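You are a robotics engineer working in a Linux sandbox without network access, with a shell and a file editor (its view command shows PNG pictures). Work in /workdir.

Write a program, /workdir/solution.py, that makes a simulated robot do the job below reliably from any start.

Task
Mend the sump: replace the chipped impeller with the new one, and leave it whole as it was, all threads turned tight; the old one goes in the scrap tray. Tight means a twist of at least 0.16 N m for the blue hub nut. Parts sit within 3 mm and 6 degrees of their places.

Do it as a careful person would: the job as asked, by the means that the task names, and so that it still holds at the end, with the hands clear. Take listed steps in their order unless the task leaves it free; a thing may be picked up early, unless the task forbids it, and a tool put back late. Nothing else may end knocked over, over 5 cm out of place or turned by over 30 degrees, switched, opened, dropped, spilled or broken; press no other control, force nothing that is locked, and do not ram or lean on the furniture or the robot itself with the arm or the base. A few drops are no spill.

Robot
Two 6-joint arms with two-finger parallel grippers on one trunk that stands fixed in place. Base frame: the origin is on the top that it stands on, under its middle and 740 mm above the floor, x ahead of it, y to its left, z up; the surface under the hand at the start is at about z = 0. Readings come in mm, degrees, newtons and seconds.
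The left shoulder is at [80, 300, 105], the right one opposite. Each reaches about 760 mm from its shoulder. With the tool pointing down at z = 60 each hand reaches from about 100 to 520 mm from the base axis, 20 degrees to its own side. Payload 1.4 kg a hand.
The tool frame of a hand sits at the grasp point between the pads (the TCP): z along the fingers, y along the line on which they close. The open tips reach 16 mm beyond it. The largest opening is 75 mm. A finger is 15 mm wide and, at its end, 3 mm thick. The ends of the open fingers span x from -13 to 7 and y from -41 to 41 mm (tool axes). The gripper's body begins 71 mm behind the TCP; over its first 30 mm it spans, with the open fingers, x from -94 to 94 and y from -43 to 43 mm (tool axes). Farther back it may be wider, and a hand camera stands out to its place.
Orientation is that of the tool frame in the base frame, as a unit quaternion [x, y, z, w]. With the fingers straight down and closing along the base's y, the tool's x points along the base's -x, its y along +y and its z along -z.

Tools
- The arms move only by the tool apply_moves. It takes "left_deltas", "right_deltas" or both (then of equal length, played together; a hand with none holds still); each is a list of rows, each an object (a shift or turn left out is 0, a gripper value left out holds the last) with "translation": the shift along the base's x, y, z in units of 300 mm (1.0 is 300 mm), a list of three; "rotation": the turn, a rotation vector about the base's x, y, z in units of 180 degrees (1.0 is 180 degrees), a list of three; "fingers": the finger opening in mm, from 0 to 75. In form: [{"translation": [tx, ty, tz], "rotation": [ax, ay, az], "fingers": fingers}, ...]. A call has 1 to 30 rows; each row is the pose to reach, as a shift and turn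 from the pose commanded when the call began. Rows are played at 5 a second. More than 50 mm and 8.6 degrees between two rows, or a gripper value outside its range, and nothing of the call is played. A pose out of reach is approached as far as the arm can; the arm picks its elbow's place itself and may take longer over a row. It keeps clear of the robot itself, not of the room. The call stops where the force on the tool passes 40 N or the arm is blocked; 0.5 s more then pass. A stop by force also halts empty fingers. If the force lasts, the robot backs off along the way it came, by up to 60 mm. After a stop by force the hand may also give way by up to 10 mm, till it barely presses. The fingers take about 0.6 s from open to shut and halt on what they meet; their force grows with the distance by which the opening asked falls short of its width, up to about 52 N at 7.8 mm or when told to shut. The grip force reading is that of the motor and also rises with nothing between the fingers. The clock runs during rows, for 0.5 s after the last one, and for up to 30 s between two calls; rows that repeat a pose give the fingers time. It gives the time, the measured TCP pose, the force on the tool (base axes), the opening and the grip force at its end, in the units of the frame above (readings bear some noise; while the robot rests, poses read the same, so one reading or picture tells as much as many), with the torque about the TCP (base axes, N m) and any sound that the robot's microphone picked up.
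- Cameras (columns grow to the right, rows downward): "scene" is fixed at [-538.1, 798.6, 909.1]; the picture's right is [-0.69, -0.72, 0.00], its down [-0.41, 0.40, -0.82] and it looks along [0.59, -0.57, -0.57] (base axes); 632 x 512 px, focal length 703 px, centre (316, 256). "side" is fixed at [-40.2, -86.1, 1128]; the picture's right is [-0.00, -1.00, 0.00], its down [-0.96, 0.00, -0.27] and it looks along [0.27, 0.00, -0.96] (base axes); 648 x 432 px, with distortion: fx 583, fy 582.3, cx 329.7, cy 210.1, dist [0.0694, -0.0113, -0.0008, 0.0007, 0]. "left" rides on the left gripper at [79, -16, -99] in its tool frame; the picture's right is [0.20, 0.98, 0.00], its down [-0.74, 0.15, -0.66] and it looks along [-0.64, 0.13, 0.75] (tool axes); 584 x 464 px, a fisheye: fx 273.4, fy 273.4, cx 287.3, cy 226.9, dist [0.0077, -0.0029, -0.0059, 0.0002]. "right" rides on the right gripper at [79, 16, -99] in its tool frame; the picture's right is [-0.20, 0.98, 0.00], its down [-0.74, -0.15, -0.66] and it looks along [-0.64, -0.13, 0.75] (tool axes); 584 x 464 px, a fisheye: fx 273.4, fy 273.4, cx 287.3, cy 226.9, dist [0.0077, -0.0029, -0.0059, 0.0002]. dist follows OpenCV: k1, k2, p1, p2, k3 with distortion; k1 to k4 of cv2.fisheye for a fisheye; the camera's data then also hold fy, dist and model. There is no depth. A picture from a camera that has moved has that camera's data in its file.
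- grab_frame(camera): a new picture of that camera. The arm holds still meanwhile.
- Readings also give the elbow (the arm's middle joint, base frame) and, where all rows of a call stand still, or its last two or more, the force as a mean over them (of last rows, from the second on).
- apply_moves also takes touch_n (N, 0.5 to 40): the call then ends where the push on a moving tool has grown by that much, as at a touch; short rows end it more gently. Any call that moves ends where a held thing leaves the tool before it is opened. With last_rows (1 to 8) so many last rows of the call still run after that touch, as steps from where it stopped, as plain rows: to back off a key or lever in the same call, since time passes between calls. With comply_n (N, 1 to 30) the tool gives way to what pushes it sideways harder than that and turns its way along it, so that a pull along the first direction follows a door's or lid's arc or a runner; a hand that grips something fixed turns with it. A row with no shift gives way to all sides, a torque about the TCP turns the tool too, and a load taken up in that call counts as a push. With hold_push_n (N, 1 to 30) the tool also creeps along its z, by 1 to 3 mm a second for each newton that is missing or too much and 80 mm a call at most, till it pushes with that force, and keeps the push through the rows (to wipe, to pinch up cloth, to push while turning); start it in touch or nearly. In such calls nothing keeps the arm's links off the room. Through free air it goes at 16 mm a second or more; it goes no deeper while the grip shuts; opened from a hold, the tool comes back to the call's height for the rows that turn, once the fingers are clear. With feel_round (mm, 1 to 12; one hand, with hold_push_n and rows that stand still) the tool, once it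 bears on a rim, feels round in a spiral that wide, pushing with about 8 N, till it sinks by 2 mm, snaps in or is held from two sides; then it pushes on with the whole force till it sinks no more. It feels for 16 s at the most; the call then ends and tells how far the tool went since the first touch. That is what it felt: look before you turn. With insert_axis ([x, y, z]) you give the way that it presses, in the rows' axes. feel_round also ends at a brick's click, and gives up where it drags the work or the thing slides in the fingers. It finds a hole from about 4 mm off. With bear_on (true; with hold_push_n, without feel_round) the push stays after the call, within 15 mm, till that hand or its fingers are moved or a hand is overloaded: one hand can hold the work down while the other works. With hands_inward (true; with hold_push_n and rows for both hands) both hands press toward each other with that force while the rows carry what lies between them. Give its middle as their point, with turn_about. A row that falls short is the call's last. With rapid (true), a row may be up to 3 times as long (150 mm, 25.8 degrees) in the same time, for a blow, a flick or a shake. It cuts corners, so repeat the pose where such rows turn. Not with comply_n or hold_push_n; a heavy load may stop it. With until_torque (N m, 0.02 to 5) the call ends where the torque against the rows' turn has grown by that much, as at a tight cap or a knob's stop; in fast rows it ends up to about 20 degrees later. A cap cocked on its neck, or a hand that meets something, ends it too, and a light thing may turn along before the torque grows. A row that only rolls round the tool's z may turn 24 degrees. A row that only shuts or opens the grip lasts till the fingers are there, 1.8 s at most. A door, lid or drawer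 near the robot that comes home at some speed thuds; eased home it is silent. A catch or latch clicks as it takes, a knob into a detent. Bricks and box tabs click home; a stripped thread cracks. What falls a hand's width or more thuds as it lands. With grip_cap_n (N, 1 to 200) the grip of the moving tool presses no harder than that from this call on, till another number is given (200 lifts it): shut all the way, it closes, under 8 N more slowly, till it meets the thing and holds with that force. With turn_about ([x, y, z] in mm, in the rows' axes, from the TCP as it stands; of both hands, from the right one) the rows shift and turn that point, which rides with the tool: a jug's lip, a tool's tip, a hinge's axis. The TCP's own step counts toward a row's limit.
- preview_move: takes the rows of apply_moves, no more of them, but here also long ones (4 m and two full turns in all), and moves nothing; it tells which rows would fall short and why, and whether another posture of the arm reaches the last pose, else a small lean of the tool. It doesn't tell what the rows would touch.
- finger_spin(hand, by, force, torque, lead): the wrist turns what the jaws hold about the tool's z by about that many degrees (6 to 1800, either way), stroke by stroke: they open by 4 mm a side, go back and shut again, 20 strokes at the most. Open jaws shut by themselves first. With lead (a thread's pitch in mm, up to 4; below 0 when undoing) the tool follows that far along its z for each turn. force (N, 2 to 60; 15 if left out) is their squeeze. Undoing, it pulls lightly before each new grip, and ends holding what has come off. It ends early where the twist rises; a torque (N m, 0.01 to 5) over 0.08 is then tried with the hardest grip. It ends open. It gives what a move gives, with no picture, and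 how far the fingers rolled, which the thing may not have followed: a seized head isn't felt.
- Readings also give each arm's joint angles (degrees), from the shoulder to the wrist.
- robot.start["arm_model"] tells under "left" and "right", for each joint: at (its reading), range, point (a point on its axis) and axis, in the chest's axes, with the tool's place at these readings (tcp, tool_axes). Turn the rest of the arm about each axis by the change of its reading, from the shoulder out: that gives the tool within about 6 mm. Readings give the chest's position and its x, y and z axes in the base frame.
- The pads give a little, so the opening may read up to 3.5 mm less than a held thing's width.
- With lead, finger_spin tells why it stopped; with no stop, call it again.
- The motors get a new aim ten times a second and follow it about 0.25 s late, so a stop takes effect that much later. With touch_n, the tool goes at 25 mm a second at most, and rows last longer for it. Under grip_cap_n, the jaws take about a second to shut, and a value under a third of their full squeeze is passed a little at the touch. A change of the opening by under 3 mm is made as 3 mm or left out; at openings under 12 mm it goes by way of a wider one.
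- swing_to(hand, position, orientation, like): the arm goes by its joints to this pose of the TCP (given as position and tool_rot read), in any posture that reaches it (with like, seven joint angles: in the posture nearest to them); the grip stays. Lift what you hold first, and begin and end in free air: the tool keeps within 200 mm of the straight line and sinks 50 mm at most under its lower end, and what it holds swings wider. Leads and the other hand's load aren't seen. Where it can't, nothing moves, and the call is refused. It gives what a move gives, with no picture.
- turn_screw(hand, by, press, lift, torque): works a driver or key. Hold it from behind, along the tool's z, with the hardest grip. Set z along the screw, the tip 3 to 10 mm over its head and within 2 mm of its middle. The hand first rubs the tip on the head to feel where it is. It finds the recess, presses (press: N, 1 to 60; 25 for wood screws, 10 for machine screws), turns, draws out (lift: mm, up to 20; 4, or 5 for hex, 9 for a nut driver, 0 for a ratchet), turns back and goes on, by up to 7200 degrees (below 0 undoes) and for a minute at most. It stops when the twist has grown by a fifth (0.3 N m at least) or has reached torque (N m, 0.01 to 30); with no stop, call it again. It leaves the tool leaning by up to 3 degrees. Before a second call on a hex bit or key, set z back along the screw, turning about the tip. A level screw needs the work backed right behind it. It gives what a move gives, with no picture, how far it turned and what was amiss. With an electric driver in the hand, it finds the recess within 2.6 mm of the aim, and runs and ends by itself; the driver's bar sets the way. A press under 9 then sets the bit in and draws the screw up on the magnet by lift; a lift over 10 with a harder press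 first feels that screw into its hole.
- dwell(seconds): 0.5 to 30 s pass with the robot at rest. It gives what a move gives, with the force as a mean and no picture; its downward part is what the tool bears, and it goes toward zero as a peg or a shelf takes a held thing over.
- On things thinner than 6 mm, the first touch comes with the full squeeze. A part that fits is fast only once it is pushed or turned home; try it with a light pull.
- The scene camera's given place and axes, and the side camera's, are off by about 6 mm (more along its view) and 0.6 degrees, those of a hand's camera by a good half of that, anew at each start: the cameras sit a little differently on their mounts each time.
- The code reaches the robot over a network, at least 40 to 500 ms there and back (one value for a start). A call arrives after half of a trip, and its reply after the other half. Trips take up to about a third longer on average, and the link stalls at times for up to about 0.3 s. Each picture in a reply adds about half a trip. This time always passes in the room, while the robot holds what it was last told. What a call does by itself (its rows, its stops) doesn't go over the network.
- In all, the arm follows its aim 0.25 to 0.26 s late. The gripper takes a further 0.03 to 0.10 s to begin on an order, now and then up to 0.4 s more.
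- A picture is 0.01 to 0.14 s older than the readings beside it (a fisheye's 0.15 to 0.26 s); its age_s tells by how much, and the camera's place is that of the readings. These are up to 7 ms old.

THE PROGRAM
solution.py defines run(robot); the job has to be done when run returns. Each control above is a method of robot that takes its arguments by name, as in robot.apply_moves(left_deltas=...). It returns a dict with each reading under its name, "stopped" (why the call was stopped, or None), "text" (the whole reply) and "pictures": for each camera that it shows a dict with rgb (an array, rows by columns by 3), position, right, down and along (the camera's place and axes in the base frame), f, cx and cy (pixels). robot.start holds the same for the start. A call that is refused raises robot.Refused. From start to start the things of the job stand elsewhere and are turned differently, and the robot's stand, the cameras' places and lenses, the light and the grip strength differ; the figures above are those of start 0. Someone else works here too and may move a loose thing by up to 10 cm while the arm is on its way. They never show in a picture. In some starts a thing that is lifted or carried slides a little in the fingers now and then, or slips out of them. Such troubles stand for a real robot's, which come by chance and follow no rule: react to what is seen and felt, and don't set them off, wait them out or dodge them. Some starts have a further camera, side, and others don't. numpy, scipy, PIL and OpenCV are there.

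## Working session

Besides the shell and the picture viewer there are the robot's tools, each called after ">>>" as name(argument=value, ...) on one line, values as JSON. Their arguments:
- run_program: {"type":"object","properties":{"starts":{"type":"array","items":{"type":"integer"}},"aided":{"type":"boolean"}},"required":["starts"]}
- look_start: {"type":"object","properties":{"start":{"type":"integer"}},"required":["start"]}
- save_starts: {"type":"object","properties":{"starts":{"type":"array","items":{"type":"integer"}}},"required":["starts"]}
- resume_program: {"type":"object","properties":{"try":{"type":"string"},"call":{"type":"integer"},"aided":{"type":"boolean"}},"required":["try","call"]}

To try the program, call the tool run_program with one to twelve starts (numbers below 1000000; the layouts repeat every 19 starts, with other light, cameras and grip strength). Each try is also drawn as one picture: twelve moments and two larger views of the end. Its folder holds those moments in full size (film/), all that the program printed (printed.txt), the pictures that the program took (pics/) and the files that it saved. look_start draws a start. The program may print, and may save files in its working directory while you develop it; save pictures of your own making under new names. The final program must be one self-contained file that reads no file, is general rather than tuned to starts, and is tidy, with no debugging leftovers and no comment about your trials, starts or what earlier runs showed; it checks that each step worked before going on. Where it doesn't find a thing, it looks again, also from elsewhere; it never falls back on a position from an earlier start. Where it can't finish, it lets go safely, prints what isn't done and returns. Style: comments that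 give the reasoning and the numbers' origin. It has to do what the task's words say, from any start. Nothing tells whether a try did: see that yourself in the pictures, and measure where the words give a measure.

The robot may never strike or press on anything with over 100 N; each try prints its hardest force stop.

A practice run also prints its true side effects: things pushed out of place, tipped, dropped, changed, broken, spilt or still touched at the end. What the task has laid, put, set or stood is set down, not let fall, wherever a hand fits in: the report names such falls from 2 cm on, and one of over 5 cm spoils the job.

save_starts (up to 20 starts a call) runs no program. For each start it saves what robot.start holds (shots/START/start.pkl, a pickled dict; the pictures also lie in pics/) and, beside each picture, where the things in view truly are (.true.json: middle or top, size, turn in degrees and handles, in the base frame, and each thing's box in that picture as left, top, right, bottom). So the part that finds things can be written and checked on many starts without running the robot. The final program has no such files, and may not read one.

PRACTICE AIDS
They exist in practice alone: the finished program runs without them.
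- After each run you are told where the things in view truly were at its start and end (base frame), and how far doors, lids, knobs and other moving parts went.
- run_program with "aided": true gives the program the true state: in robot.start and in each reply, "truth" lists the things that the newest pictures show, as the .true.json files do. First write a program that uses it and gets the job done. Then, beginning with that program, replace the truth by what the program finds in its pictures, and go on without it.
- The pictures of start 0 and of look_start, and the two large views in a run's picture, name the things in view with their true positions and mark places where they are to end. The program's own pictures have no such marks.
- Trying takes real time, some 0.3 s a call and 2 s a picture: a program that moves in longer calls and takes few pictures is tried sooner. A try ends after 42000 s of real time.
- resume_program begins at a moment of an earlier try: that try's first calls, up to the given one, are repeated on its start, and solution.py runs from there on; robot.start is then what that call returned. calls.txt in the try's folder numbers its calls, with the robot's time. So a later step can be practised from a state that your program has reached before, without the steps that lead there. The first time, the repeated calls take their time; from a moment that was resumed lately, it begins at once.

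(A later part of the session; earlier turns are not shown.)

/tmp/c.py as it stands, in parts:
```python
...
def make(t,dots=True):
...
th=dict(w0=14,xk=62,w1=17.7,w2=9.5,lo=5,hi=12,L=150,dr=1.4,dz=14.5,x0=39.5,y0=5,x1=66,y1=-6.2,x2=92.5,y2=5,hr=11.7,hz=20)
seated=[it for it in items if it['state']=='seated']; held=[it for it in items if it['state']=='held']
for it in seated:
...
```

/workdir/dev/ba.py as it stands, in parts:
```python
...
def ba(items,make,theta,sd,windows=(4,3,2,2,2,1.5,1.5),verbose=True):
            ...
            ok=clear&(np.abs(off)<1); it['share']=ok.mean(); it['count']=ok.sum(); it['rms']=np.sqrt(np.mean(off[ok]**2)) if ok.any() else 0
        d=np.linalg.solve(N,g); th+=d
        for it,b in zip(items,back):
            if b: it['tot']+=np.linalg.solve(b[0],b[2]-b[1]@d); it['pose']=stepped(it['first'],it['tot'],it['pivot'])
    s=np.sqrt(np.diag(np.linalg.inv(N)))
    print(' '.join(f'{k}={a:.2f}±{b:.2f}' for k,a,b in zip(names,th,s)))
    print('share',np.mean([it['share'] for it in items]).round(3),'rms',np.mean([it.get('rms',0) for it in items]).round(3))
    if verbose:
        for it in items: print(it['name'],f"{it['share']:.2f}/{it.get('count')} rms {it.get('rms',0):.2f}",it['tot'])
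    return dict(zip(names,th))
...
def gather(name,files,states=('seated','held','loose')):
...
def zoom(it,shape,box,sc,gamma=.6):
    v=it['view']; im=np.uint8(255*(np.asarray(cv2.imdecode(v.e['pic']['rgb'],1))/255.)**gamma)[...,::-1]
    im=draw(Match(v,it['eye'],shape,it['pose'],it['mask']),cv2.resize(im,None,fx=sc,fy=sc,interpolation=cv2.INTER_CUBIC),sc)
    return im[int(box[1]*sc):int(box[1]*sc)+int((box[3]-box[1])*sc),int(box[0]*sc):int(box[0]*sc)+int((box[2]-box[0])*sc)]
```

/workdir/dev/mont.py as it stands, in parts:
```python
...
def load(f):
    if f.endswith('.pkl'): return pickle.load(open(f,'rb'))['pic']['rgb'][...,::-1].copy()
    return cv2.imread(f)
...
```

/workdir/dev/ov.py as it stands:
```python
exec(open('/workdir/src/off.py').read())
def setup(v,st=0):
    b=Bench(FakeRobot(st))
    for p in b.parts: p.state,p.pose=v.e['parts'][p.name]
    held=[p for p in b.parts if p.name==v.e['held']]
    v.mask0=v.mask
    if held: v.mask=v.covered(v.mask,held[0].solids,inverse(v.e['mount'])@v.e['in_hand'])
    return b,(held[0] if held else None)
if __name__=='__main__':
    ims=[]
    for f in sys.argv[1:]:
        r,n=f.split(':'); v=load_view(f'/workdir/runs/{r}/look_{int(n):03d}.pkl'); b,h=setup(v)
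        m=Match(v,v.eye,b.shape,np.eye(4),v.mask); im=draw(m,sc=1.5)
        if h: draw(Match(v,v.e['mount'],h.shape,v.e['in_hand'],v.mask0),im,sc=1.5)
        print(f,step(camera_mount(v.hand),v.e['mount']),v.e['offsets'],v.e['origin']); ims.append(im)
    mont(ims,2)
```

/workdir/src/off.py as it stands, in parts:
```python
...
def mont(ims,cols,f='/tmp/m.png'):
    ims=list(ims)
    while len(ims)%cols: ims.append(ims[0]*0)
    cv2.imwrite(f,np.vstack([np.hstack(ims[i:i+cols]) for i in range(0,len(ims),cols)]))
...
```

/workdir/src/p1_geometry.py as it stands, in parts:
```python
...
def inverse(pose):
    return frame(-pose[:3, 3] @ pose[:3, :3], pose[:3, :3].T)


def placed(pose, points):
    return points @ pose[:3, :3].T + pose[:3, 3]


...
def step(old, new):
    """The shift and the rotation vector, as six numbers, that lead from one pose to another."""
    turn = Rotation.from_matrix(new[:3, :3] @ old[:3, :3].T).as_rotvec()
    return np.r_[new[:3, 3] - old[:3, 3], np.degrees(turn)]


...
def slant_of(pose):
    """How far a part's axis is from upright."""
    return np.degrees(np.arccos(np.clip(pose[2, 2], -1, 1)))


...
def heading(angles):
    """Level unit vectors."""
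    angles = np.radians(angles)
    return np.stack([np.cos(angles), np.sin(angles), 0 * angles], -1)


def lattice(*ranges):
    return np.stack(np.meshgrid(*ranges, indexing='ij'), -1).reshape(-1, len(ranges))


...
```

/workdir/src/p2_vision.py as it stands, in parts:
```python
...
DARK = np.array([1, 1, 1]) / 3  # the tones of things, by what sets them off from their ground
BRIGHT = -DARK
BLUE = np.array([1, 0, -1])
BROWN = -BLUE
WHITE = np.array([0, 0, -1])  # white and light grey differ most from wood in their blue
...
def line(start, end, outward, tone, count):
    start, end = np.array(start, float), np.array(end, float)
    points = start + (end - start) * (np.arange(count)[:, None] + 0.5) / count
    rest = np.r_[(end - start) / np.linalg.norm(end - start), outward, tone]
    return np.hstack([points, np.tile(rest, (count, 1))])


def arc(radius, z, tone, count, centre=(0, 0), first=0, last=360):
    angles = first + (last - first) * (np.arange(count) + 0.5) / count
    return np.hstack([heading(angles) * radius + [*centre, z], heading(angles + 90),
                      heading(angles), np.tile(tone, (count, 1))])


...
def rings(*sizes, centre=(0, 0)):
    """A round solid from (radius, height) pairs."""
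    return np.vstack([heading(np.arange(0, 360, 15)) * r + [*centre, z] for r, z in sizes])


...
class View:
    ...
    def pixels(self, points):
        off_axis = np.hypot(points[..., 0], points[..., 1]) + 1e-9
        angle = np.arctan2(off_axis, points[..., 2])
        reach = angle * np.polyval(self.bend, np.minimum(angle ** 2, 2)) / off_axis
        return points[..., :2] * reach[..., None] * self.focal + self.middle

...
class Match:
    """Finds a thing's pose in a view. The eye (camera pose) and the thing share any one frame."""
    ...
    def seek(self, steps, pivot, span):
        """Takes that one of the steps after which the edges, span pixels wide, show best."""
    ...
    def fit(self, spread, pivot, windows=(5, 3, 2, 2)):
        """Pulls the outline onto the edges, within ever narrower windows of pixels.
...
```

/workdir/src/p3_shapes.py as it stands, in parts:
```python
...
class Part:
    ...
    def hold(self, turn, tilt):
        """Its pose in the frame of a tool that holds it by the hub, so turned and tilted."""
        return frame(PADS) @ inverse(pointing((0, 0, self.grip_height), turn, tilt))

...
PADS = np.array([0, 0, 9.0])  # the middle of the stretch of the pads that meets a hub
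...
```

View /tmp/m.png

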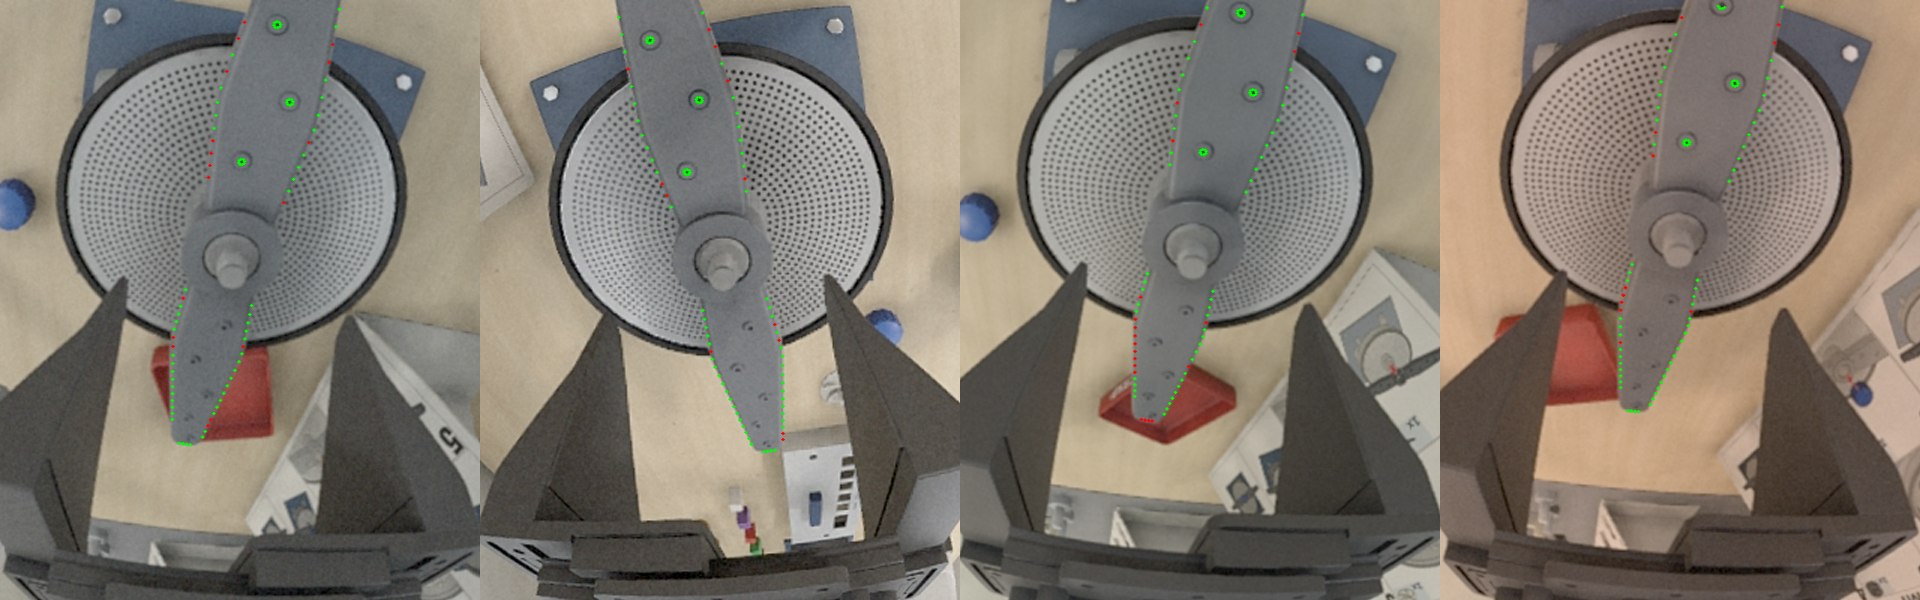

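```bash
cd /workdir/src; python3 - <<'E'
s=open('/tmp/c.py').read()
s=s[:s.index('seated=[it')]+'''
th=pickle.load(open('/tmp/th.pkl','rb'))
seated=[it for it in items if it['state']=='seated' and int(it['name'][-7:-4])>10]; held=[it for it in items if it['state']=='held']
for it in seated:
    m=Match(it['view'],it['eye'],make(th),it['pose'],it['mask']).seek(lattice([0],[0],[0],[0],[0],np.arange(-4,4.1,.25)),it['pivot'],2); it['pose']=m.pose
for it in held:
    P=it['part'].hold(0,6); P=min((it['part'].hold(t,6) for t in (0,180)),key=lambda P:np.abs(step(P,it['pose'])[3:]).max())
    m=Match(it['view'],it['eye'],make(th),P,it['mask'])
    m.seek(lattice(np.arange(-9,9.1,1),[0],np.arange(-6,9.1,1.5),[0],np.arange(-6,6.1,1.5),[-1,0,1]),PADS,2).fit([3,.7,3,1.5,3,3],PADS); it['pose']=m.pose
th=ba(seated+held,make,th,dict(hz=.5,hr=.3),verbose=True)
for it in held:
    T=it['view'].eye@inverse(it['eye']); P=T@it['pose']
    tr=[(t['centre'],t['yaw'],t['tilt']) for t in it['view'].e['truth'] if t['name'].endswith('spray arm')]
    print(it['name'],step(it['part'].hold(0,0),it['pose'])[:3],placed(it['pose'],np.array([0,0,11.])),it['pose'][:3,2]*57.3,placed(P,np.array([0,0,10.])),round(slant_of(P),1),tr)
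pickle.dump(th,open('/tmp/th2.pkl','wb'))
mont([zoom(it,make(th),(190,10,390,350),1.9) for it in held][1:],5)
'''
open('/tmp/d.py','w').write(s)
E
python3 /tmp/d.py
```

```text
35
w0=15.29±0.04 xk=60.67±0.19 w1=18.47±0.03 w2=10.13±0.05 lo=1.64±0.19 hi=12.68±0.18 L=149.92±0.19 dr=1.14±0.01 dz=16.33±0.17 x0=40.56±0.08 y0=5.00±0.03 x1=66.58±0.09 y1=-6.07±0.03 x2=92.59±0.11 y2=4.99±0.03 hr=11.70±0.03 hz=18.76±0.17
share 0.784 rms 0.312
024_start0/look_011.pkl 0.92/69 rms 0.22 [-0.02 -0.07  0.3   0.1  -0.06  0.39]
024_start0/look_012.pkl 0.77/80 rms 0.26 [-0.14  0.12 -0.34  0.17 -0.02  0.29]
024_start0/look_016.pkl 0.80/74 rms 0.37 [-0.44 -0.07  0.02 -0.06 -0.02 -0.12]
024_start10/look_011.pkl 0.91/60 rms 0.28 [ 0.2   0.2  -0.18 -0.15 -0.05  0.05]
024_start10/look_012.pkl 0.93/81 rms 0.26 [-0.08  0.01  0.07  0.24  0.02  0.39]
024_start10/look_016.pkl 0.89/83 rms 0.24 [-0.27 -0.01  0.06  0.12  0.02  0.44]
024_start13/look_011.pkl 0.79/67 rms 0.25 [ 0.06  0.02  0.32  0.05 -0.06 -0.16]
024_start13/look_012.pkl 0.76/73 rms 0.21 [-0.26  0.14 -0.24  0.11 -0.01  0.42]
024_start13/look_016.pkl 0.76/70 rms 0.37 [-0.53 -0.   -0.01 -0.06  0.04 -0.05]
024_start3/look_011.pkl 0.16/10 rms 0.50 [-1.31 -0.23 -0.2   0.02 -0.   -1.4 ]
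024_start3/look_012.pkl 0.87/90 rms 0.24 [-0.16  0.14 -0.18  0.09 -0.04  0.18]
024_start3/look_016.pkl 0.80/69 rms 0.28 [-0.43 -0.04 -0.07 -0.14 -0.02 -0.28]
024_start0/look_017.pkl 0.75/73 rms 0.35 [-0.1  -0.58 -1.23  0.37 -1.27  0.49]
024_start0/look_018.pkl 0.79/77 rms 0.29 [-0.12 -0.37 -1.07 -0.24 -1.15  0.31]
024_start0/look_037.pkl 0.80/81 rms 0.33 [-0.02 -0.44 -1.13  0.15 -1.08  0.36]
024_start0/look_038.pkl 0.73/73 rms 0.30 [ 0.03 -0.35 -1.07 -0.09 -1.34  0.31]
024_start0/look_039.pkl 0.71/72 rms 0.38 [ 0.01 -0.36 -0.79  0.11 -0.95  0.3 ]
024_start10/look_017.pkl 0.84/80 rms 0.36 [-0.05 -0.02  0.06 -0.99  0.17  0.1 ]
024_start10/look_018.pkl 0.87/82 rms 0.34 [-0.09 -0.37 -1.04 -0.65 -1.14  0.22]
024_start13/look_017.pkl 0.82/74 rms 0.35 [-0.35 -0.03 -0.63  1.4  -0.99 -0.04]
024_start13/look_018.pkl 0.89/80 rms 0.31 [-0.66  0.18  0.37  1.63 -0.02 -0.23]
024_start3/look_017.pkl 0.74/75 rms 0.35 [-0.07 -0.34 -0.61  0.2  -0.59  0.22]
024_start3/look_018.pkl 0.70/71 rms 0.33 [-0.08 -0.19 -0.09 -0.22 -0.42  0.2 ]
024_start0/look_017.pkl [ 0.19 -0.2  -1.58] [ 0.13 -0.04  7.42] [ -0.35   0.83 -57.29] [  0.44  -1.   143.36] 0.6 [([284.0, 59.0, 144.0], -90.0, 0)]
024_start0/look_018.pkl [ 0.31 -0.15 -1.54] [0.19 0.04 7.46] [ -0.61   0.98 -57.29] [ 81.04 177.74  59.55] 1.8 [([364.0, 237.0, 60.0], -15.0, 2)]
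024_start0/look_037.pkl [-2.   -0.07  5.7 ] [-2.12  0.01 14.71] [ -0.6    0.42 -57.3 ] [ 71.33 181.01  39.34] 0.7 [([354.0, 240.0, 39.0], -16.0, 0)]
024_start0/look_038.pkl [-2.06 -0.32  5.43] [-2.12 -0.14 14.43] [ -0.32   0.91 -57.29] [  2.17   9.95 142.73] 2.4 [([286.0, 69.0, 143.0], -90.0, 2)]
024_start0/look_039.pkl [-1.92 -0.25  5.61] [-2.07  0.   14.61] [ -0.77   1.34 -57.28] [  0.34  -2.3  130.57] 1.7 [([284.0, 57.0, 131.0], -90.0, 1)]
024_start10/look_017.pkl [ 0.16  0.24 -1.24] [ 0.05 -0.02  7.76] [ -0.55  -1.38 -57.28] [  1.06   1.8  143.22] 0.9 [([234.0, -88.0, 143.0], -90.0, 1)]
024_start10/look_018.pkl [ 0.25  0.28 -1.48] [0.14 0.2  7.52] [ -0.6   -0.42 -57.3 ] [  18.35 -406.43   63.07] 2.9 [([254.0, -496.0, 62.0], 135.0, 1)]
024_start13/look_017.pkl [ 2.37 -0.32  0.17] [ 1.12 -0.22  9.24] [ -6.51   0.52 -56.93] [ -0.22  -0.42 142.57] 0.3 [([333.0, 109.0, 143.0], -90.0, 0)]
024_start13/look_018.pkl [ 2.67 -0.09  0.02] [ 1.36 -0.18  9.1 ] [ -6.81  -0.48 -56.89] [ 18.23 163.94  63.36] 0.7 [([351.0, 273.0, 63.0], -1.0, 1)]
024_start3/look_017.pkl [ 0.5  -0.33  1.58] [-0.68 -0.19 10.65] [ -6.16   0.74 -56.96] [ -0.63   0.68 145.24] 0.6 [([333.0, 60.0, 145.0], -90.0, 0)]
024_start3/look_018.pkl [ 0.61 -0.34  1.65] [-0.62 -0.08 10.72] [ -6.38   1.34 -56.93] [-177.99  -48.52   56.99] 2.5 [([156.0, 13.0, 54.0], -90.0, 0)]
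```

View /tmp/m.png

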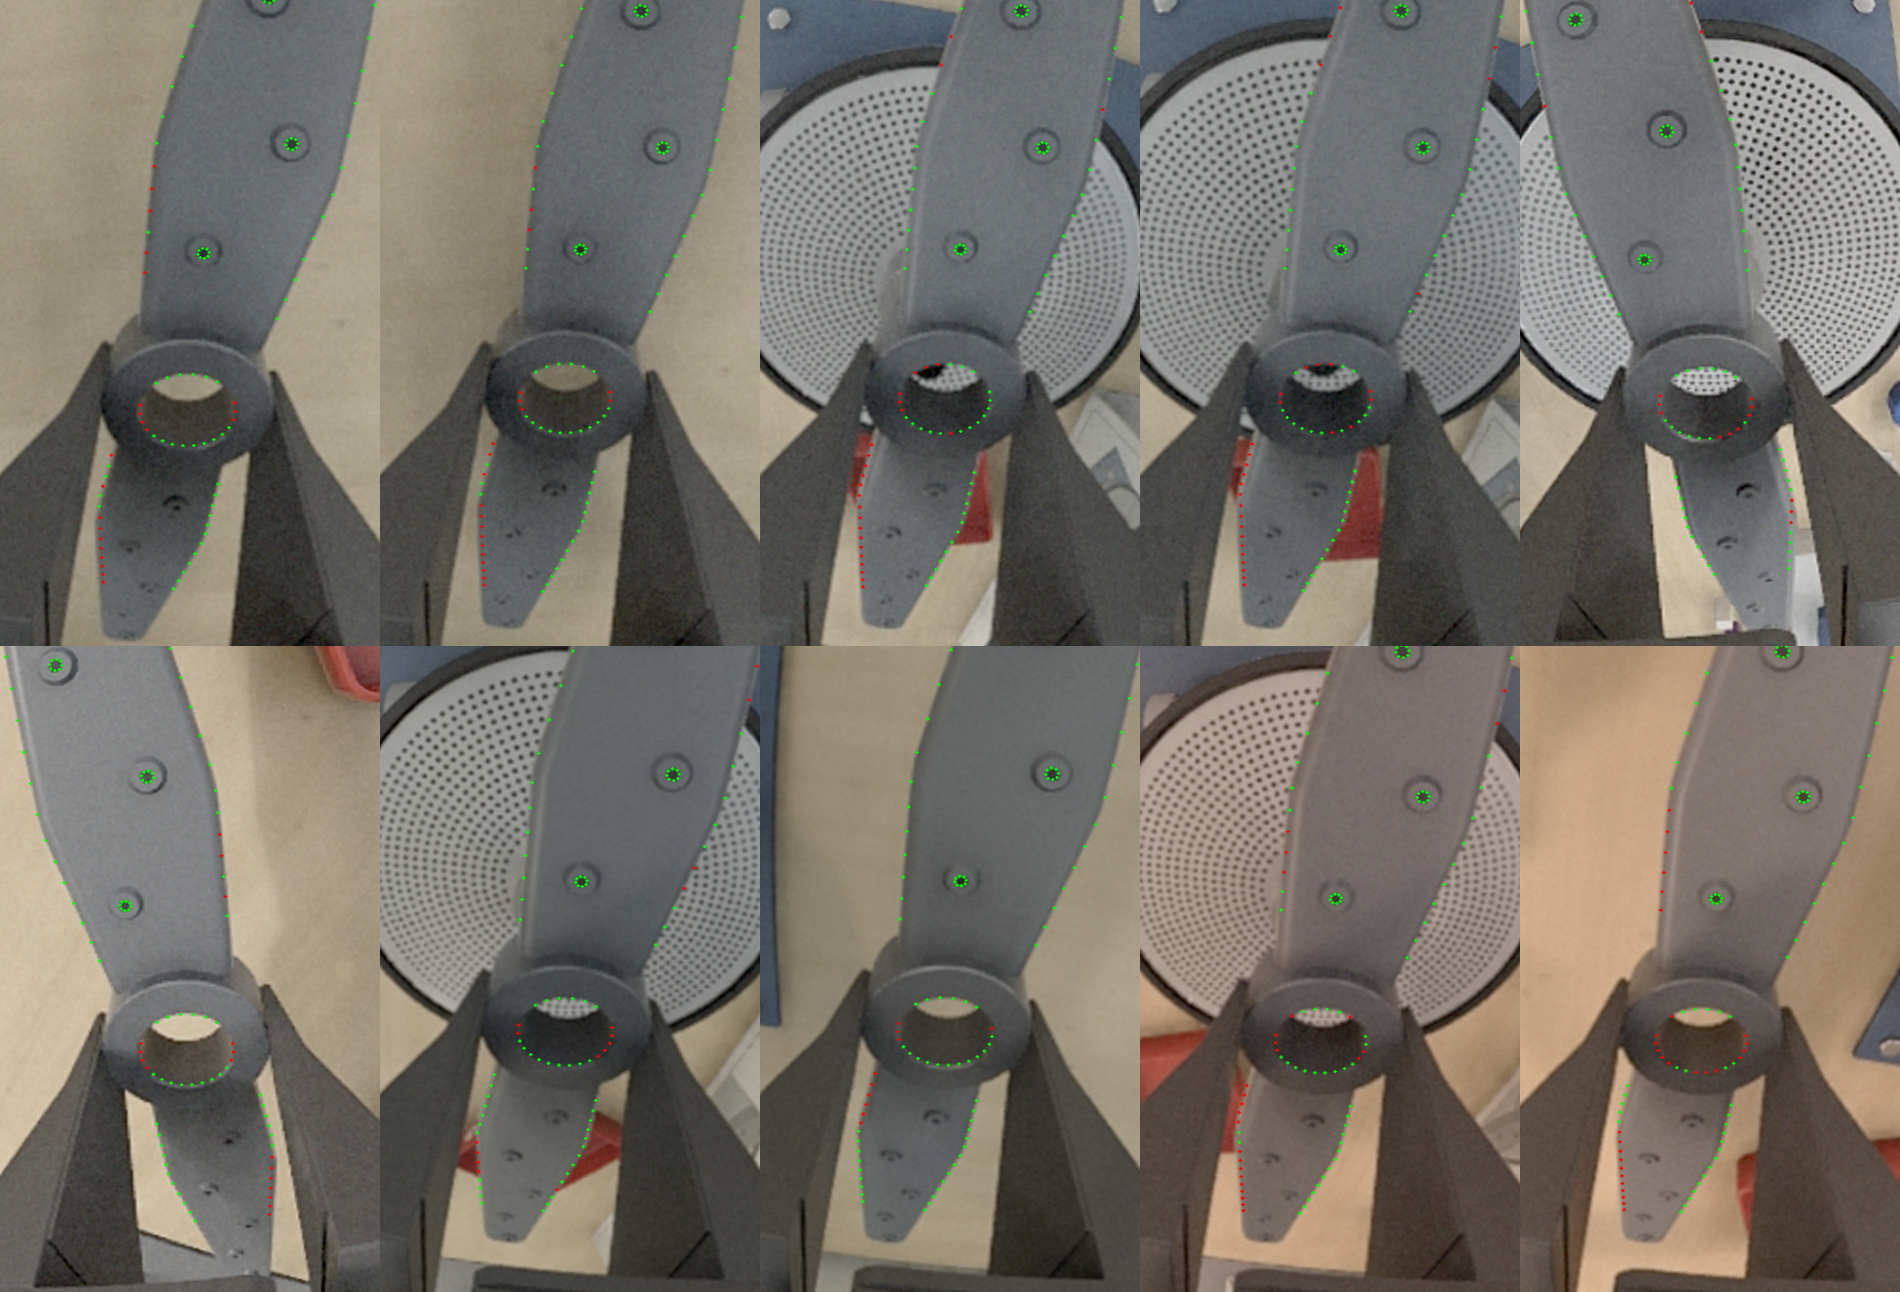

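```bash
cd /workdir/src; python3 - <<'E'
s=open('/tmp/d.py').read()
s=s.replace("B=[(24,t['w0']),(t['xk'],t['w1']),(142,t['w2'])]","B=[(24,t['w0'],t['lo0'],t['hi']),(t['xk'],t['w1'],t['lo1'],t['hi']),(142,t['w2'],t['lo2'],t['hi2'])]")
s=s.replace("for (x0,y0),(x1,y1),n in","for (x0,y0,*z0),(x1,y1,*z1),n in").replace("z=t['lo'] if side*eye[1]>17 else t['hi']","k=0 if side*eye[1]>17 else 1")
s=s.replace("(end*x0,side*y0,z),(end*x1,side*y1,z)","(end*x0,side*y0,z0[k]),(end*x1,side*y1,z1[k])").replace("-5,t['hi']),(end*t['L'],5,t['hi'])","-5,t['hi2']),(end*t['L'],5,t['hi2'])")
s=s.replace("first=near+70,last=near+290","first=near+110,last=near+250").replace("DARK,16,first","DARK,10,first")
s=s.replace("th=pickle.load(open('/tmp/th.pkl','rb'))","th=pickle.load(open('/tmp/th2.pkl','rb')); lo=th.pop('lo'); th.update(lo0=lo,lo1=lo,lo2=lo+3,hi2=th['hi'])").replace("open('/tmp/th2.pkl','wb')","open('/tmp/th3.pkl','wb')").replace("verbose=True","verbose=False")
s=s.replace("and int(it['name'][-7:-4])>10]","and int(it['name'][-7:-4])>10 and 'start3/look_011' not in it['name']]")
open('/tmp/e.py','w').write(s)
E
python3 /tmp/e.py | cut -c1-330
cat > /tmp/f.py <<'E'
exec(open('/workdir/dev/ba.py').read())
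fs=[f for f in sorted(glob.glob('/workdir/runs/024_*/look_*.pkl'))]
def report(items,name,zc):
  for it in items:
    if it['state']=='seated': continue
    P=(it['view'].eye@inverse(it['eye']))@it['pose']
    tr=[(t['centre'],t['tilt']) for t in it['view'].e['truth'] if t['name'].endswith(name)]
    S={'0/':(283,60,0),'t3':(333,60,0),'10':(233,-90,0),'13':(333,110,0)}[it['name'].split('/look')[0][-2:].replace('t0','0/')]
    print(it['name'],it['state'],it['view'].sighted,f"{it['share']:.2f}",it['pose'][:3,3],'err',placed(P,np.array([0,0,zc]))+S-tr[0][0] if tr else '',round(slant_of(P),1),tr and tr[0][1])
E
cat /tmp/f.py > /tmp/g.py; cat >> /tmp/g.py <<'E'
items=gather('hub nut',fs,('seated','held'))
items=[it for it in items if it['state']=='held' or int(it['name'][-7:-4]) in (2,7,11,12)]
for it in items:
    if it['state']=='seated': it['spread']=[.3,.3,.1,.1,.1,.01]; it['mask']=it['view'].mask
    else: it['spread']=[3,.5,3,.3,.7,.01]
def make(t):
    def shape(eye):
        near=np.degrees(np.arctan2(eye[1],eye[0]))
        return [(np.vstack([arc(t['r1'],t['hi'],BLUE,24,first=near+100,last=near+260),arc(t['r0'],t['lo'],BLUE,24,first=near-75,last=near+75)]
                           +[line(s*t['r']+(0,0,2),s*t['r']+(0,0,15),s,BLUE,5) for s in heading(np.array([near-80,near+80]))]),[])]
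    return shape
th=ba(items,make,dict(r=17,r0=17,r1=17,lo=0,hi=16.9),{},verbose=False); report(items,'hub nut',10)
ims=[zoom(it,make(th),(230,150,350,290),3) for it in items if it['state']=='held'][::2]
items=gather('filter screen',fs,('held','loose'))
for it in items: it['spread']=[3,.5,3,1.5,3,.01] if it['state']=='held' else [5,5,3,1,1,.01]
def make(t):
    def shape(eye):
        near=np.degrees(np.arctan2(eye[1],eye[0]))
        return [(arc(t['hr'],t['hz'],DARK,16),[rings((19,3),(19,22))]),(arc(t['R'],2.8,WHITE,90),[])]
    return shape
items=[it for it in items if it['state']=='held']
th=ba(items,make,dict(hr=11.7,hz=22,R=82),dict(R=.01),verbose=False); report(items,'filter screen',11)
ims+=[zoom(it,make(th),(230,150,350,290),3) for it in items][:6]
mont(ims,5)
E
python3 /tmp/g.py
```

```text
35
w0=15.41±0.04 xk=60.23±0.18 w1=18.57±0.03 w2=10.05±0.06 hi=12.45±0.19 L=149.47±0.22 dr=1.14±0.01 dz=16.23±0.18 x0=40.48±0.08 y0=4.99±0.03 x1=66.47±0.09 y1=-6.04±0.03 x2=92.53±0.11 y2=5.11±0.03 hr=11.70±0.03 hz=18.31±0.17 lo0=1.33±0.25 lo1=1.91±0.21 lo2=1.54±0.25 hi2=13.02±0.21
share 0.851 rms 0.292
024_start0/look_017.pkl [ 0.03 -0.68 -2.39] [ 0.15 -0.42  6.62] [  0.62   1.38 -57.28] [  0.05  -0.98 144.16] 1.7 [([284.0, 59.0, 144.0], -90.0, 0)]
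024_start0/look_018.pkl [ 0.21 -0.55 -2.29] [ 0.23 -0.26  6.72] [  0.1    1.49 -57.28] [ 80.94 177.43  60.29] 0.9 [([364.0, 237.0, 60.0], -15.0, 2)]
024_start0/look_037.pkl [-2.13 -0.55  4.8 ] [-2.08 -0.35 13.81] [  0.27   1.06 -57.29] [ 71.21 180.66  40.24] 1.2 [([354.0, 240.0, 39.0], -16.0, 0)]
024_start0/look_038.pkl [-2.23 -0.59  4.77] [-2.12 -0.39 13.77] [  0.6    1.01 -57.29] [  1.91   9.97 143.39] 3.4 [([286.0, 69.0, 143.0], -90.0, 2)]
024_start0/look_039.pkl [-2.22 -0.63  4.63] [-2.11 -0.42 13.64] [  0.56   1.08 -57.29] [ -0.07  -2.34 131.54] 2.3 [([284.0, 57.0, 131.0], -90.0, 1)]
024_start10/look_017.pkl [-0.04  0.36 -1.7 ] [0.   0.12 7.31] [  0.19  -1.24 -57.29] [  0.91   1.86 143.67] 1.2 [([234.0, -88.0, 143.0], -90.0, 1)]
024_start10/look_018.pkl [ 0.19  0.41 -1.73] [0.13 0.15 7.28] [ -0.33  -1.37 -57.28] [  18.35 -406.45   63.31] 1.9 [([254.0, -496.0, 62.0], 135.0, 1)]
024_start13/look_017.pkl [ 2.1  -0.82 -0.35] [ 1.01 -0.45  8.71] [ -5.67   1.91 -56.99] [ -0.48  -0.48 143.12] 1.9 [([333.0, 109.0, 143.0], -90.0, 0)]
024_start13/look_018.pkl [ 2.5  -0.51 -0.37] [ 1.26 -0.2   8.71] [ -6.46   1.62 -56.91] [ 18.28 163.89  63.76] 2.3 [([351.0, 273.0, 63.0], -1.0, 1)]
024_start3/look_017.pkl [ 0.31 -0.68  1.12] [-0.75 -0.42 10.18] [ -5.55   1.32 -57.02] [ -0.88   0.65 145.71] 1.4 [([333.0, 60.0, 145.0], -90.0, 0)]
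024_start3/look_018.pkl [ 0.35 -0.83  0.81] [-0.71 -0.5   9.87] [ -5.56   1.69 -57.01] [-178.41  -48.56   57.85] 2.4 [([156.0, 13.0, 54.0], -90.0, 0)]
r=17.54±0.03 r0=17.10±0.04 r1=16.74±0.05 lo=0.11±0.08 hi=16.37±0.09
share 0.95 rms 0.237
024_start0/look_013.pkl held True 1.00 [ 0.1   0.05 20.98] err [-0.47 -0.26 -0.51] 0.7 0
024_start0/look_014.pkl held True 1.00 [-0.48  0.2  21.77] err [ 0.02 -1.34 -1.14] 0.5 1
024_start10/look_013.pkl held True 0.93 [ 0.96 -0.03 22.9 ] err [ 0.3  -0.32 -0.25] 0.5 1
024_start10/look_014.pkl held True 0.95 [ 0.82 -0.14 23.03] err [-0.27  0.44 -1.05] 0.8 1
024_start13/look_013.pkl held True 1.00 [-0.25  0.16 20.53] err [-0.9  -0.89 -0.07] 1.1 1
024_start13/look_014.pkl held True 1.00 [-0.96  0.38 21.47] err [-0.11 -1.11 -1.52] 0.7 1
024_start3/look_013.pkl held True 1.00 [ 1.28  0.14 20.9 ] err [ 0.14  0.06 -0.01] 0.6 0
024_start3/look_014.pkl held True 1.00 [ 0.72  0.27 21.62] err [ 1.33  0.66 -0.73] 1.4 1
hr=11.55±0.03 hz=21.49±0.06 R=82.00±0.01
share 0.829 rms 0.337
024_start0/look_021.pkl held True 0.84 [-0.73  0.2  21.3 ] err [ 0.03  0.68 -0.11] 0.6 0
024_start0/look_022.pkl held False 0.84 [-1.38 -0.21 21.5 ] err [ 0.77 -0.09  0.16] 1.0 1
024_start0/look_032.pkl held False 0.89 [ 0.03  0.11 19.61] err [ 0.68  0.09 -0.1 ] 0.8 0
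024_start0/look_033.pkl held True 0.84 [ 0.56  0.19 19.17] err [0.2  0.79 0.21] 0.8 0
024_start0/look_034.pkl held True 0.84 [ 0.58  0.21 19.24] err [ 0.4   0.78 -0.26] 0.5 1
024_start10/look_021.pkl held True 0.75 [ 3.41 -0.07 21.44] err [-0.39  0.41  0.12] 1.7 1
024_start10/look_022.pkl held True 0.84 [ 2.76  0.77 22.01] err [ 0.78  1.66 -0.87] 4.3 4
024_start13/look_021.pkl held True 0.84 [ 2.79  0.03 23.26] err [-1.6  -0.06  0.87] 0.5 0
024_start13/look_022.pkl held True 0.78 [ 2.05  0.47 23.36] err [-0.6  -2.13  3.25] 1.2 0
```

View /tmp/m.png

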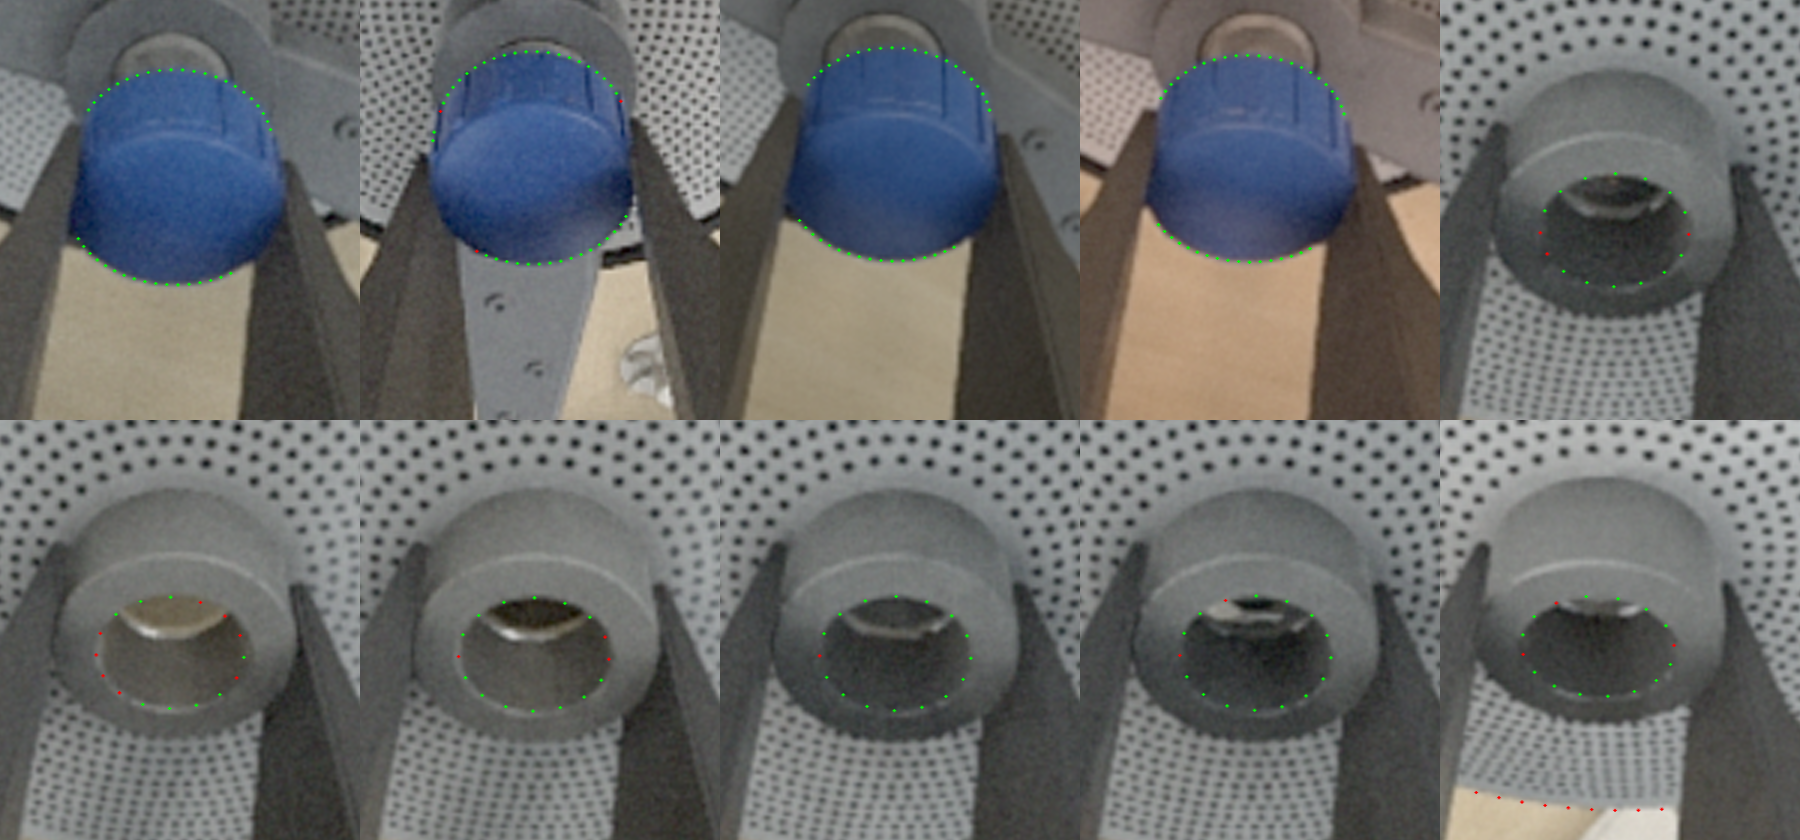

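```bash
cd /workdir/src; cat /tmp/f.py > /tmp/g.py; cat >> /tmp/g.py <<'E'
fs=[f for f in fs if 'start0/' in f and 23<=int(f[-7:-4])<=30]
a=gather('chipped impeller',fs,('held','seated'))+[it for it in gather('new impeller',fs,('held','loose')) if int(it['name'][-7:-4])>=27]
ims=[]
for it in a:
    v=it['view']; c=v.pixels(placed(inverse(it['eye'])@it['pose'],np.array([0,0,8.])))
    x,y=int(c[0]),int(c[1]); print(it['name'],it['state'],it['pose'][:3,3])
    if it['state']=='seated': it['mask']=v.mask
    ims.append(zoom(it,it['part'].shape,(x-60,y-60,x+60,y+60),3.8,.8))
mont(ims,4)
E
python3 /tmp/g.py
```

```text
024_start0/look_023.pkl seated [  0. -46.  47.]
024_start0/look_024.pkl held [ 0.3  -0.   24.29]
024_start0/look_025.pkl held [ 0.3  -0.   24.29]
024_start0/look_026.pkl held [ 0.3  -0.   24.29]
024_start0/look_027.pkl loose [-201.71   90.19    0.3 ]
024_start0/look_028.pkl held [ 2.21 -0.11 22.85]
024_start0/look_029.pkl held [ 2.23 -0.04 23.25]
024_start0/look_030.pkl held [ 2.01  0.04 23.37]
```

View /tmp/m.png

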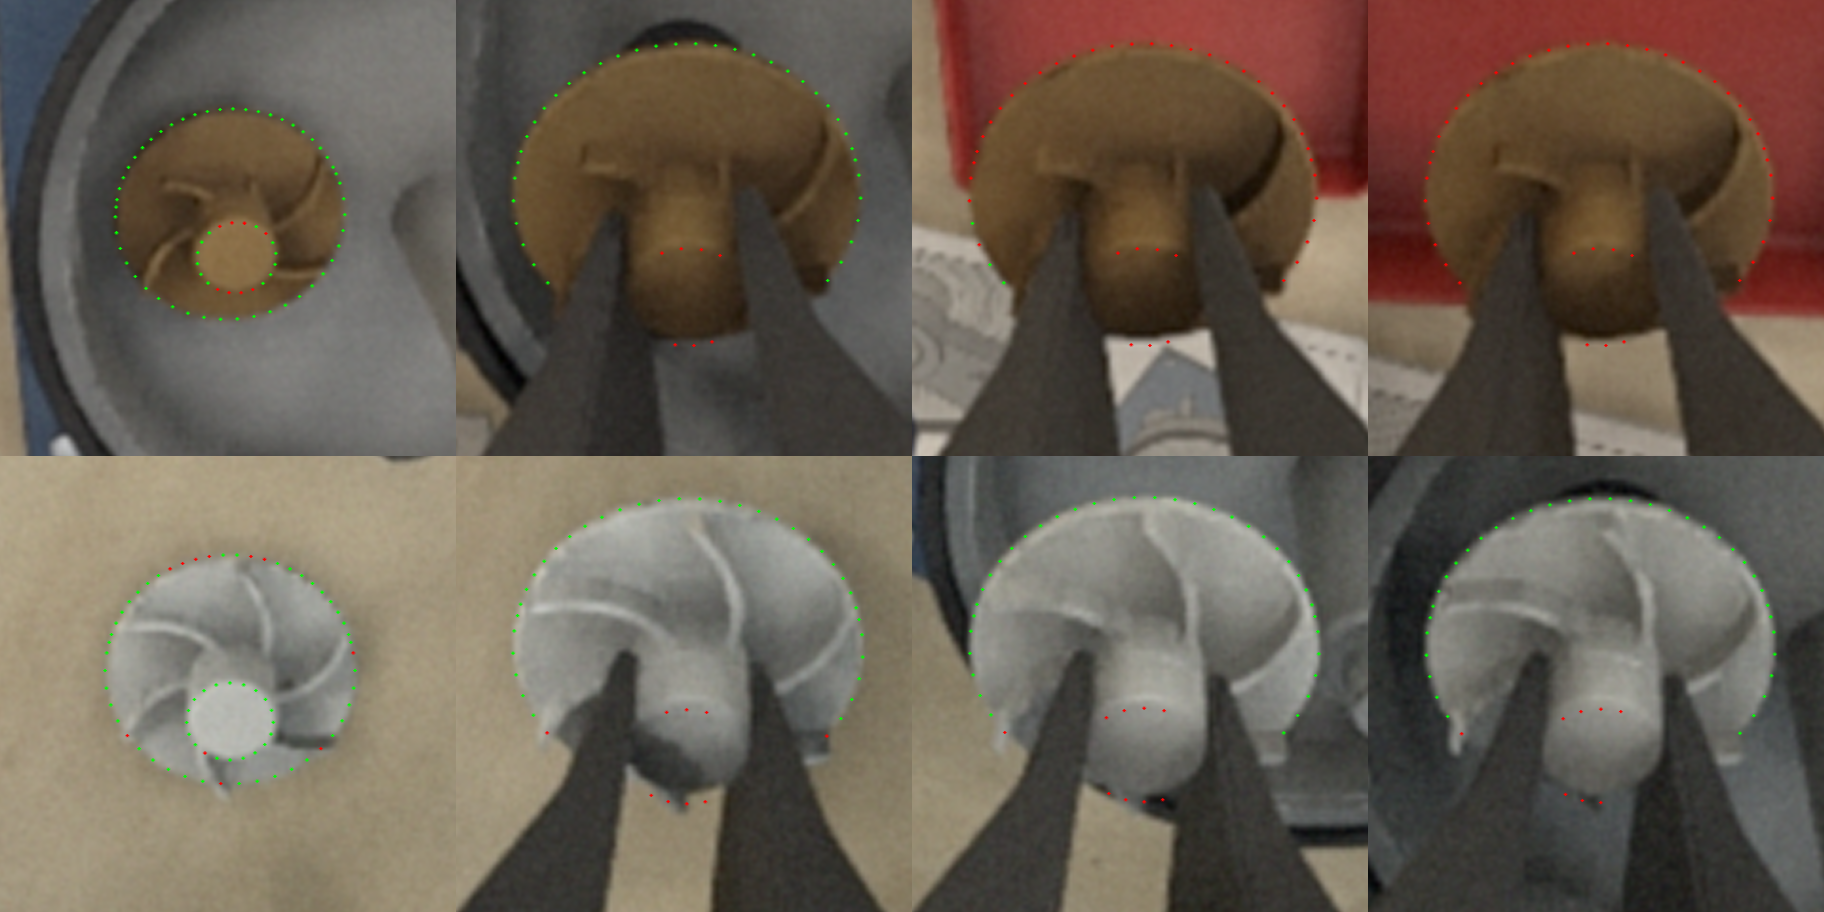

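```bash
cd /workdir/src; cat /tmp/f.py > /tmp/g.py; cat >> /tmp/g.py <<'E'
fs=[f for f in fs if 'start0/' in f and 23<=int(f[-7:-4])<=30]
a=gather('chipped impeller',fs[:2],('held','seated'))+[it for it in gather('new impeller',fs,('held','loose')) if int(it['name'][-7:-4])>=27]
for it in a:
    it['kw']=dict(tone=BROWN if it['part'].name[0]=='c' else WHITE, held=it['state']=='held')
    if it['state']=='seated': it['mask']=it['view'].mask
    it['spread']={'held':[3,.5,3,.3,.7,.01],'seated':[.3,.3,.2,.1,.1,.01],'loose':[5,5,2,.3,.3,.01]}[it['state']]
def make(t,tone,held):
    def shape(eye):
        near=np.degrees(np.arctan2(eye[1],eye[0]))
        if held: hub=arc(t['hr'],t['hz'],tone,10,first=near+140,last=near+220)
        else: hub=arc(t['hr'],t['hz'],BRIGHT,20)
        return [(hub,[rings((8,2),(8,22))]),(np.vstack([arc(t['r'],t['lo'],tone,24,first=near-85,last=near+85),arc(t['r'],t['hi'],tone,24,first=near+95,last=near+265)]),[])]
    return shape
for r in (23,23.5,24,24.5):
    for it in a: it['pose']=it.setdefault('p0',it['pose'])
    th=ba(a,make,dict(r=r,lo=0,hi=2,hr=7.6,hz=22),dict(r=.01,lo=.01),verbose=False)
    for it in a: report([it],it['part'].name,11)
    print(a[0]['tot'])
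print([t for t in a[0]['view'].e['truth'] if 'impeller' in t['name'] or 'tray' in t['name']])
E
python3 /tmp/g.py
```

```text
r=23.01±0.01 lo=0.00±0.01 hi=2.49±0.19 hr=7.66±0.05 hz=19.65±0.14
share 0.871 rms 0.353
024_start0/look_024.pkl held True 0.93 [ 3.36  0.64 19.73] err [-3.19  0.13  4.58] 0.6 0
024_start0/look_027.pkl loose True 0.94 [-202.49   92.16    5.61] err [-2.46  2.12  5.61] 0.3 0
024_start0/look_028.pkl held True 0.71 [ 5.13 -0.76 18.88] err [-2.68  3.51  5.09] 1.9 0
024_start0/look_029.pkl held True 0.90 [ 5.35 -0.7  18.91] err [-4.44 -1.82  5.3 ] 3.2 3
024_start0/look_030.pkl held True 0.90 [ 4.92 -0.5  19.41] err [-2.87 -1.37  4.34] 0.6 1
[-0.01  0.21  0.25  0.02 -0.04  0.  ]
r=23.51±0.01 lo=0.00±0.01 hi=1.97±0.17 hr=7.73±0.05 hz=19.83±0.12
share 0.899 rms 0.293
024_start0/look_024.pkl held True 0.93 [ 1.99  0.35 21.57] err [-1.83  0.22  2.75] 0.3 0
024_start0/look_027.pkl loose True 0.94 [-201.83   90.89    2.7 ] err [-1.8   0.87  2.7 ] 0.2 0
024_start0/look_028.pkl held True 0.74 [ 3.82 -0.49 20.42] err [-2.09  2.35  3.55] 1.7 0
024_start0/look_029.pkl held True 0.88 [ 3.9  -0.38 20.79] err [-3.04 -1.24  3.48] 3.2 3
024_start0/look_030.pkl held True 0.93 [ 3.56 -0.26 21.08] err [-1.64 -0.79  2.7 ] 0.8 1
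[-0.06  0.01  0.23 -0.02 -0.02  0.  ]
r=24.00±0.01 lo=-0.00±0.01 hi=1.01±0.16 hr=7.84±0.05 hz=19.68±0.12
share 0.903 rms 0.269
024_start0/look_024.pkl held True 0.93 [ 0.74  0.1  22.92] err [-0.66  0.29  1.41] 0.3 0
024_start0/look_027.pkl loose True 0.93 [-201.22   89.74    0.32] err [-1.21 -0.27  0.32] 0.1 0
024_start0/look_028.pkl held True 0.76 [ 2.49 -0.19 21.83] err [-1.52  1.28  2.15] 1.0 0
024_start0/look_029.pkl held True 0.88 [ 2.63 -0.13 22.04] err [-1.94 -0.77  2.28] 3.5 3
024_start0/look_030.pkl held True 0.93 [ 2.23  0.02 22.39] err [-0.56 -0.23  1.43] 1.6 1
[ 0.32 -0.01 -0.1  -0.04 -0.01 -0.  ]
r=24.49±0.01 lo=-0.00±0.01 hi=0.65±0.18 hr=7.90±0.05 hz=20.06±0.13
share 0.885 rms 0.316
024_start0/look_024.pkl held True 0.93 [-0.73 -0.21 25.05] err [ 0.81  0.38 -0.71] 0.6 0
024_start0/look_027.pkl loose True 0.93 [-200.55   88.43   -2.84] err [-0.55 -1.55 -2.84] 0.1 0
024_start0/look_028.pkl held True 0.76 [ 0.94  0.14 23.89] err [-0.82 -0.09  0.09] 0.8 0
024_start0/look_029.pkl held True 0.88 [ 1.09  0.21 24.15] err [-0.45 -0.14  0.24] 3.6 3
024_start0/look_030.pkl held True 0.90 [ 0.7   0.34 24.5 ] err [ 0.85  0.48 -0.63] 1.8 1
[ 0.11 -0.03 -0.19 -0.04  0.03 -0.  ]
[{'name': 'new impeller', 'centre': [83.0, 150.0, 11.0], 'size': [48.0, 46.0, 22.0], 'yaw': 133.0, 'tilt': 0, 'foot_top_z': [0.0, 22.0]}, {'name': 'scrap tray', 'top': [314.0, -146.0, 4.0], 'size': [110.0, 90.0], 'yaw': 109.0}, {'name': 'scrap tray', 'centre': [314.0, -146.0, 13.0], 'size': [120.0, 100.0, 25.0], 'yaw': -71.0, 'tilt': 0, 'foot_top_z': [0.0, 25.0]}]
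```

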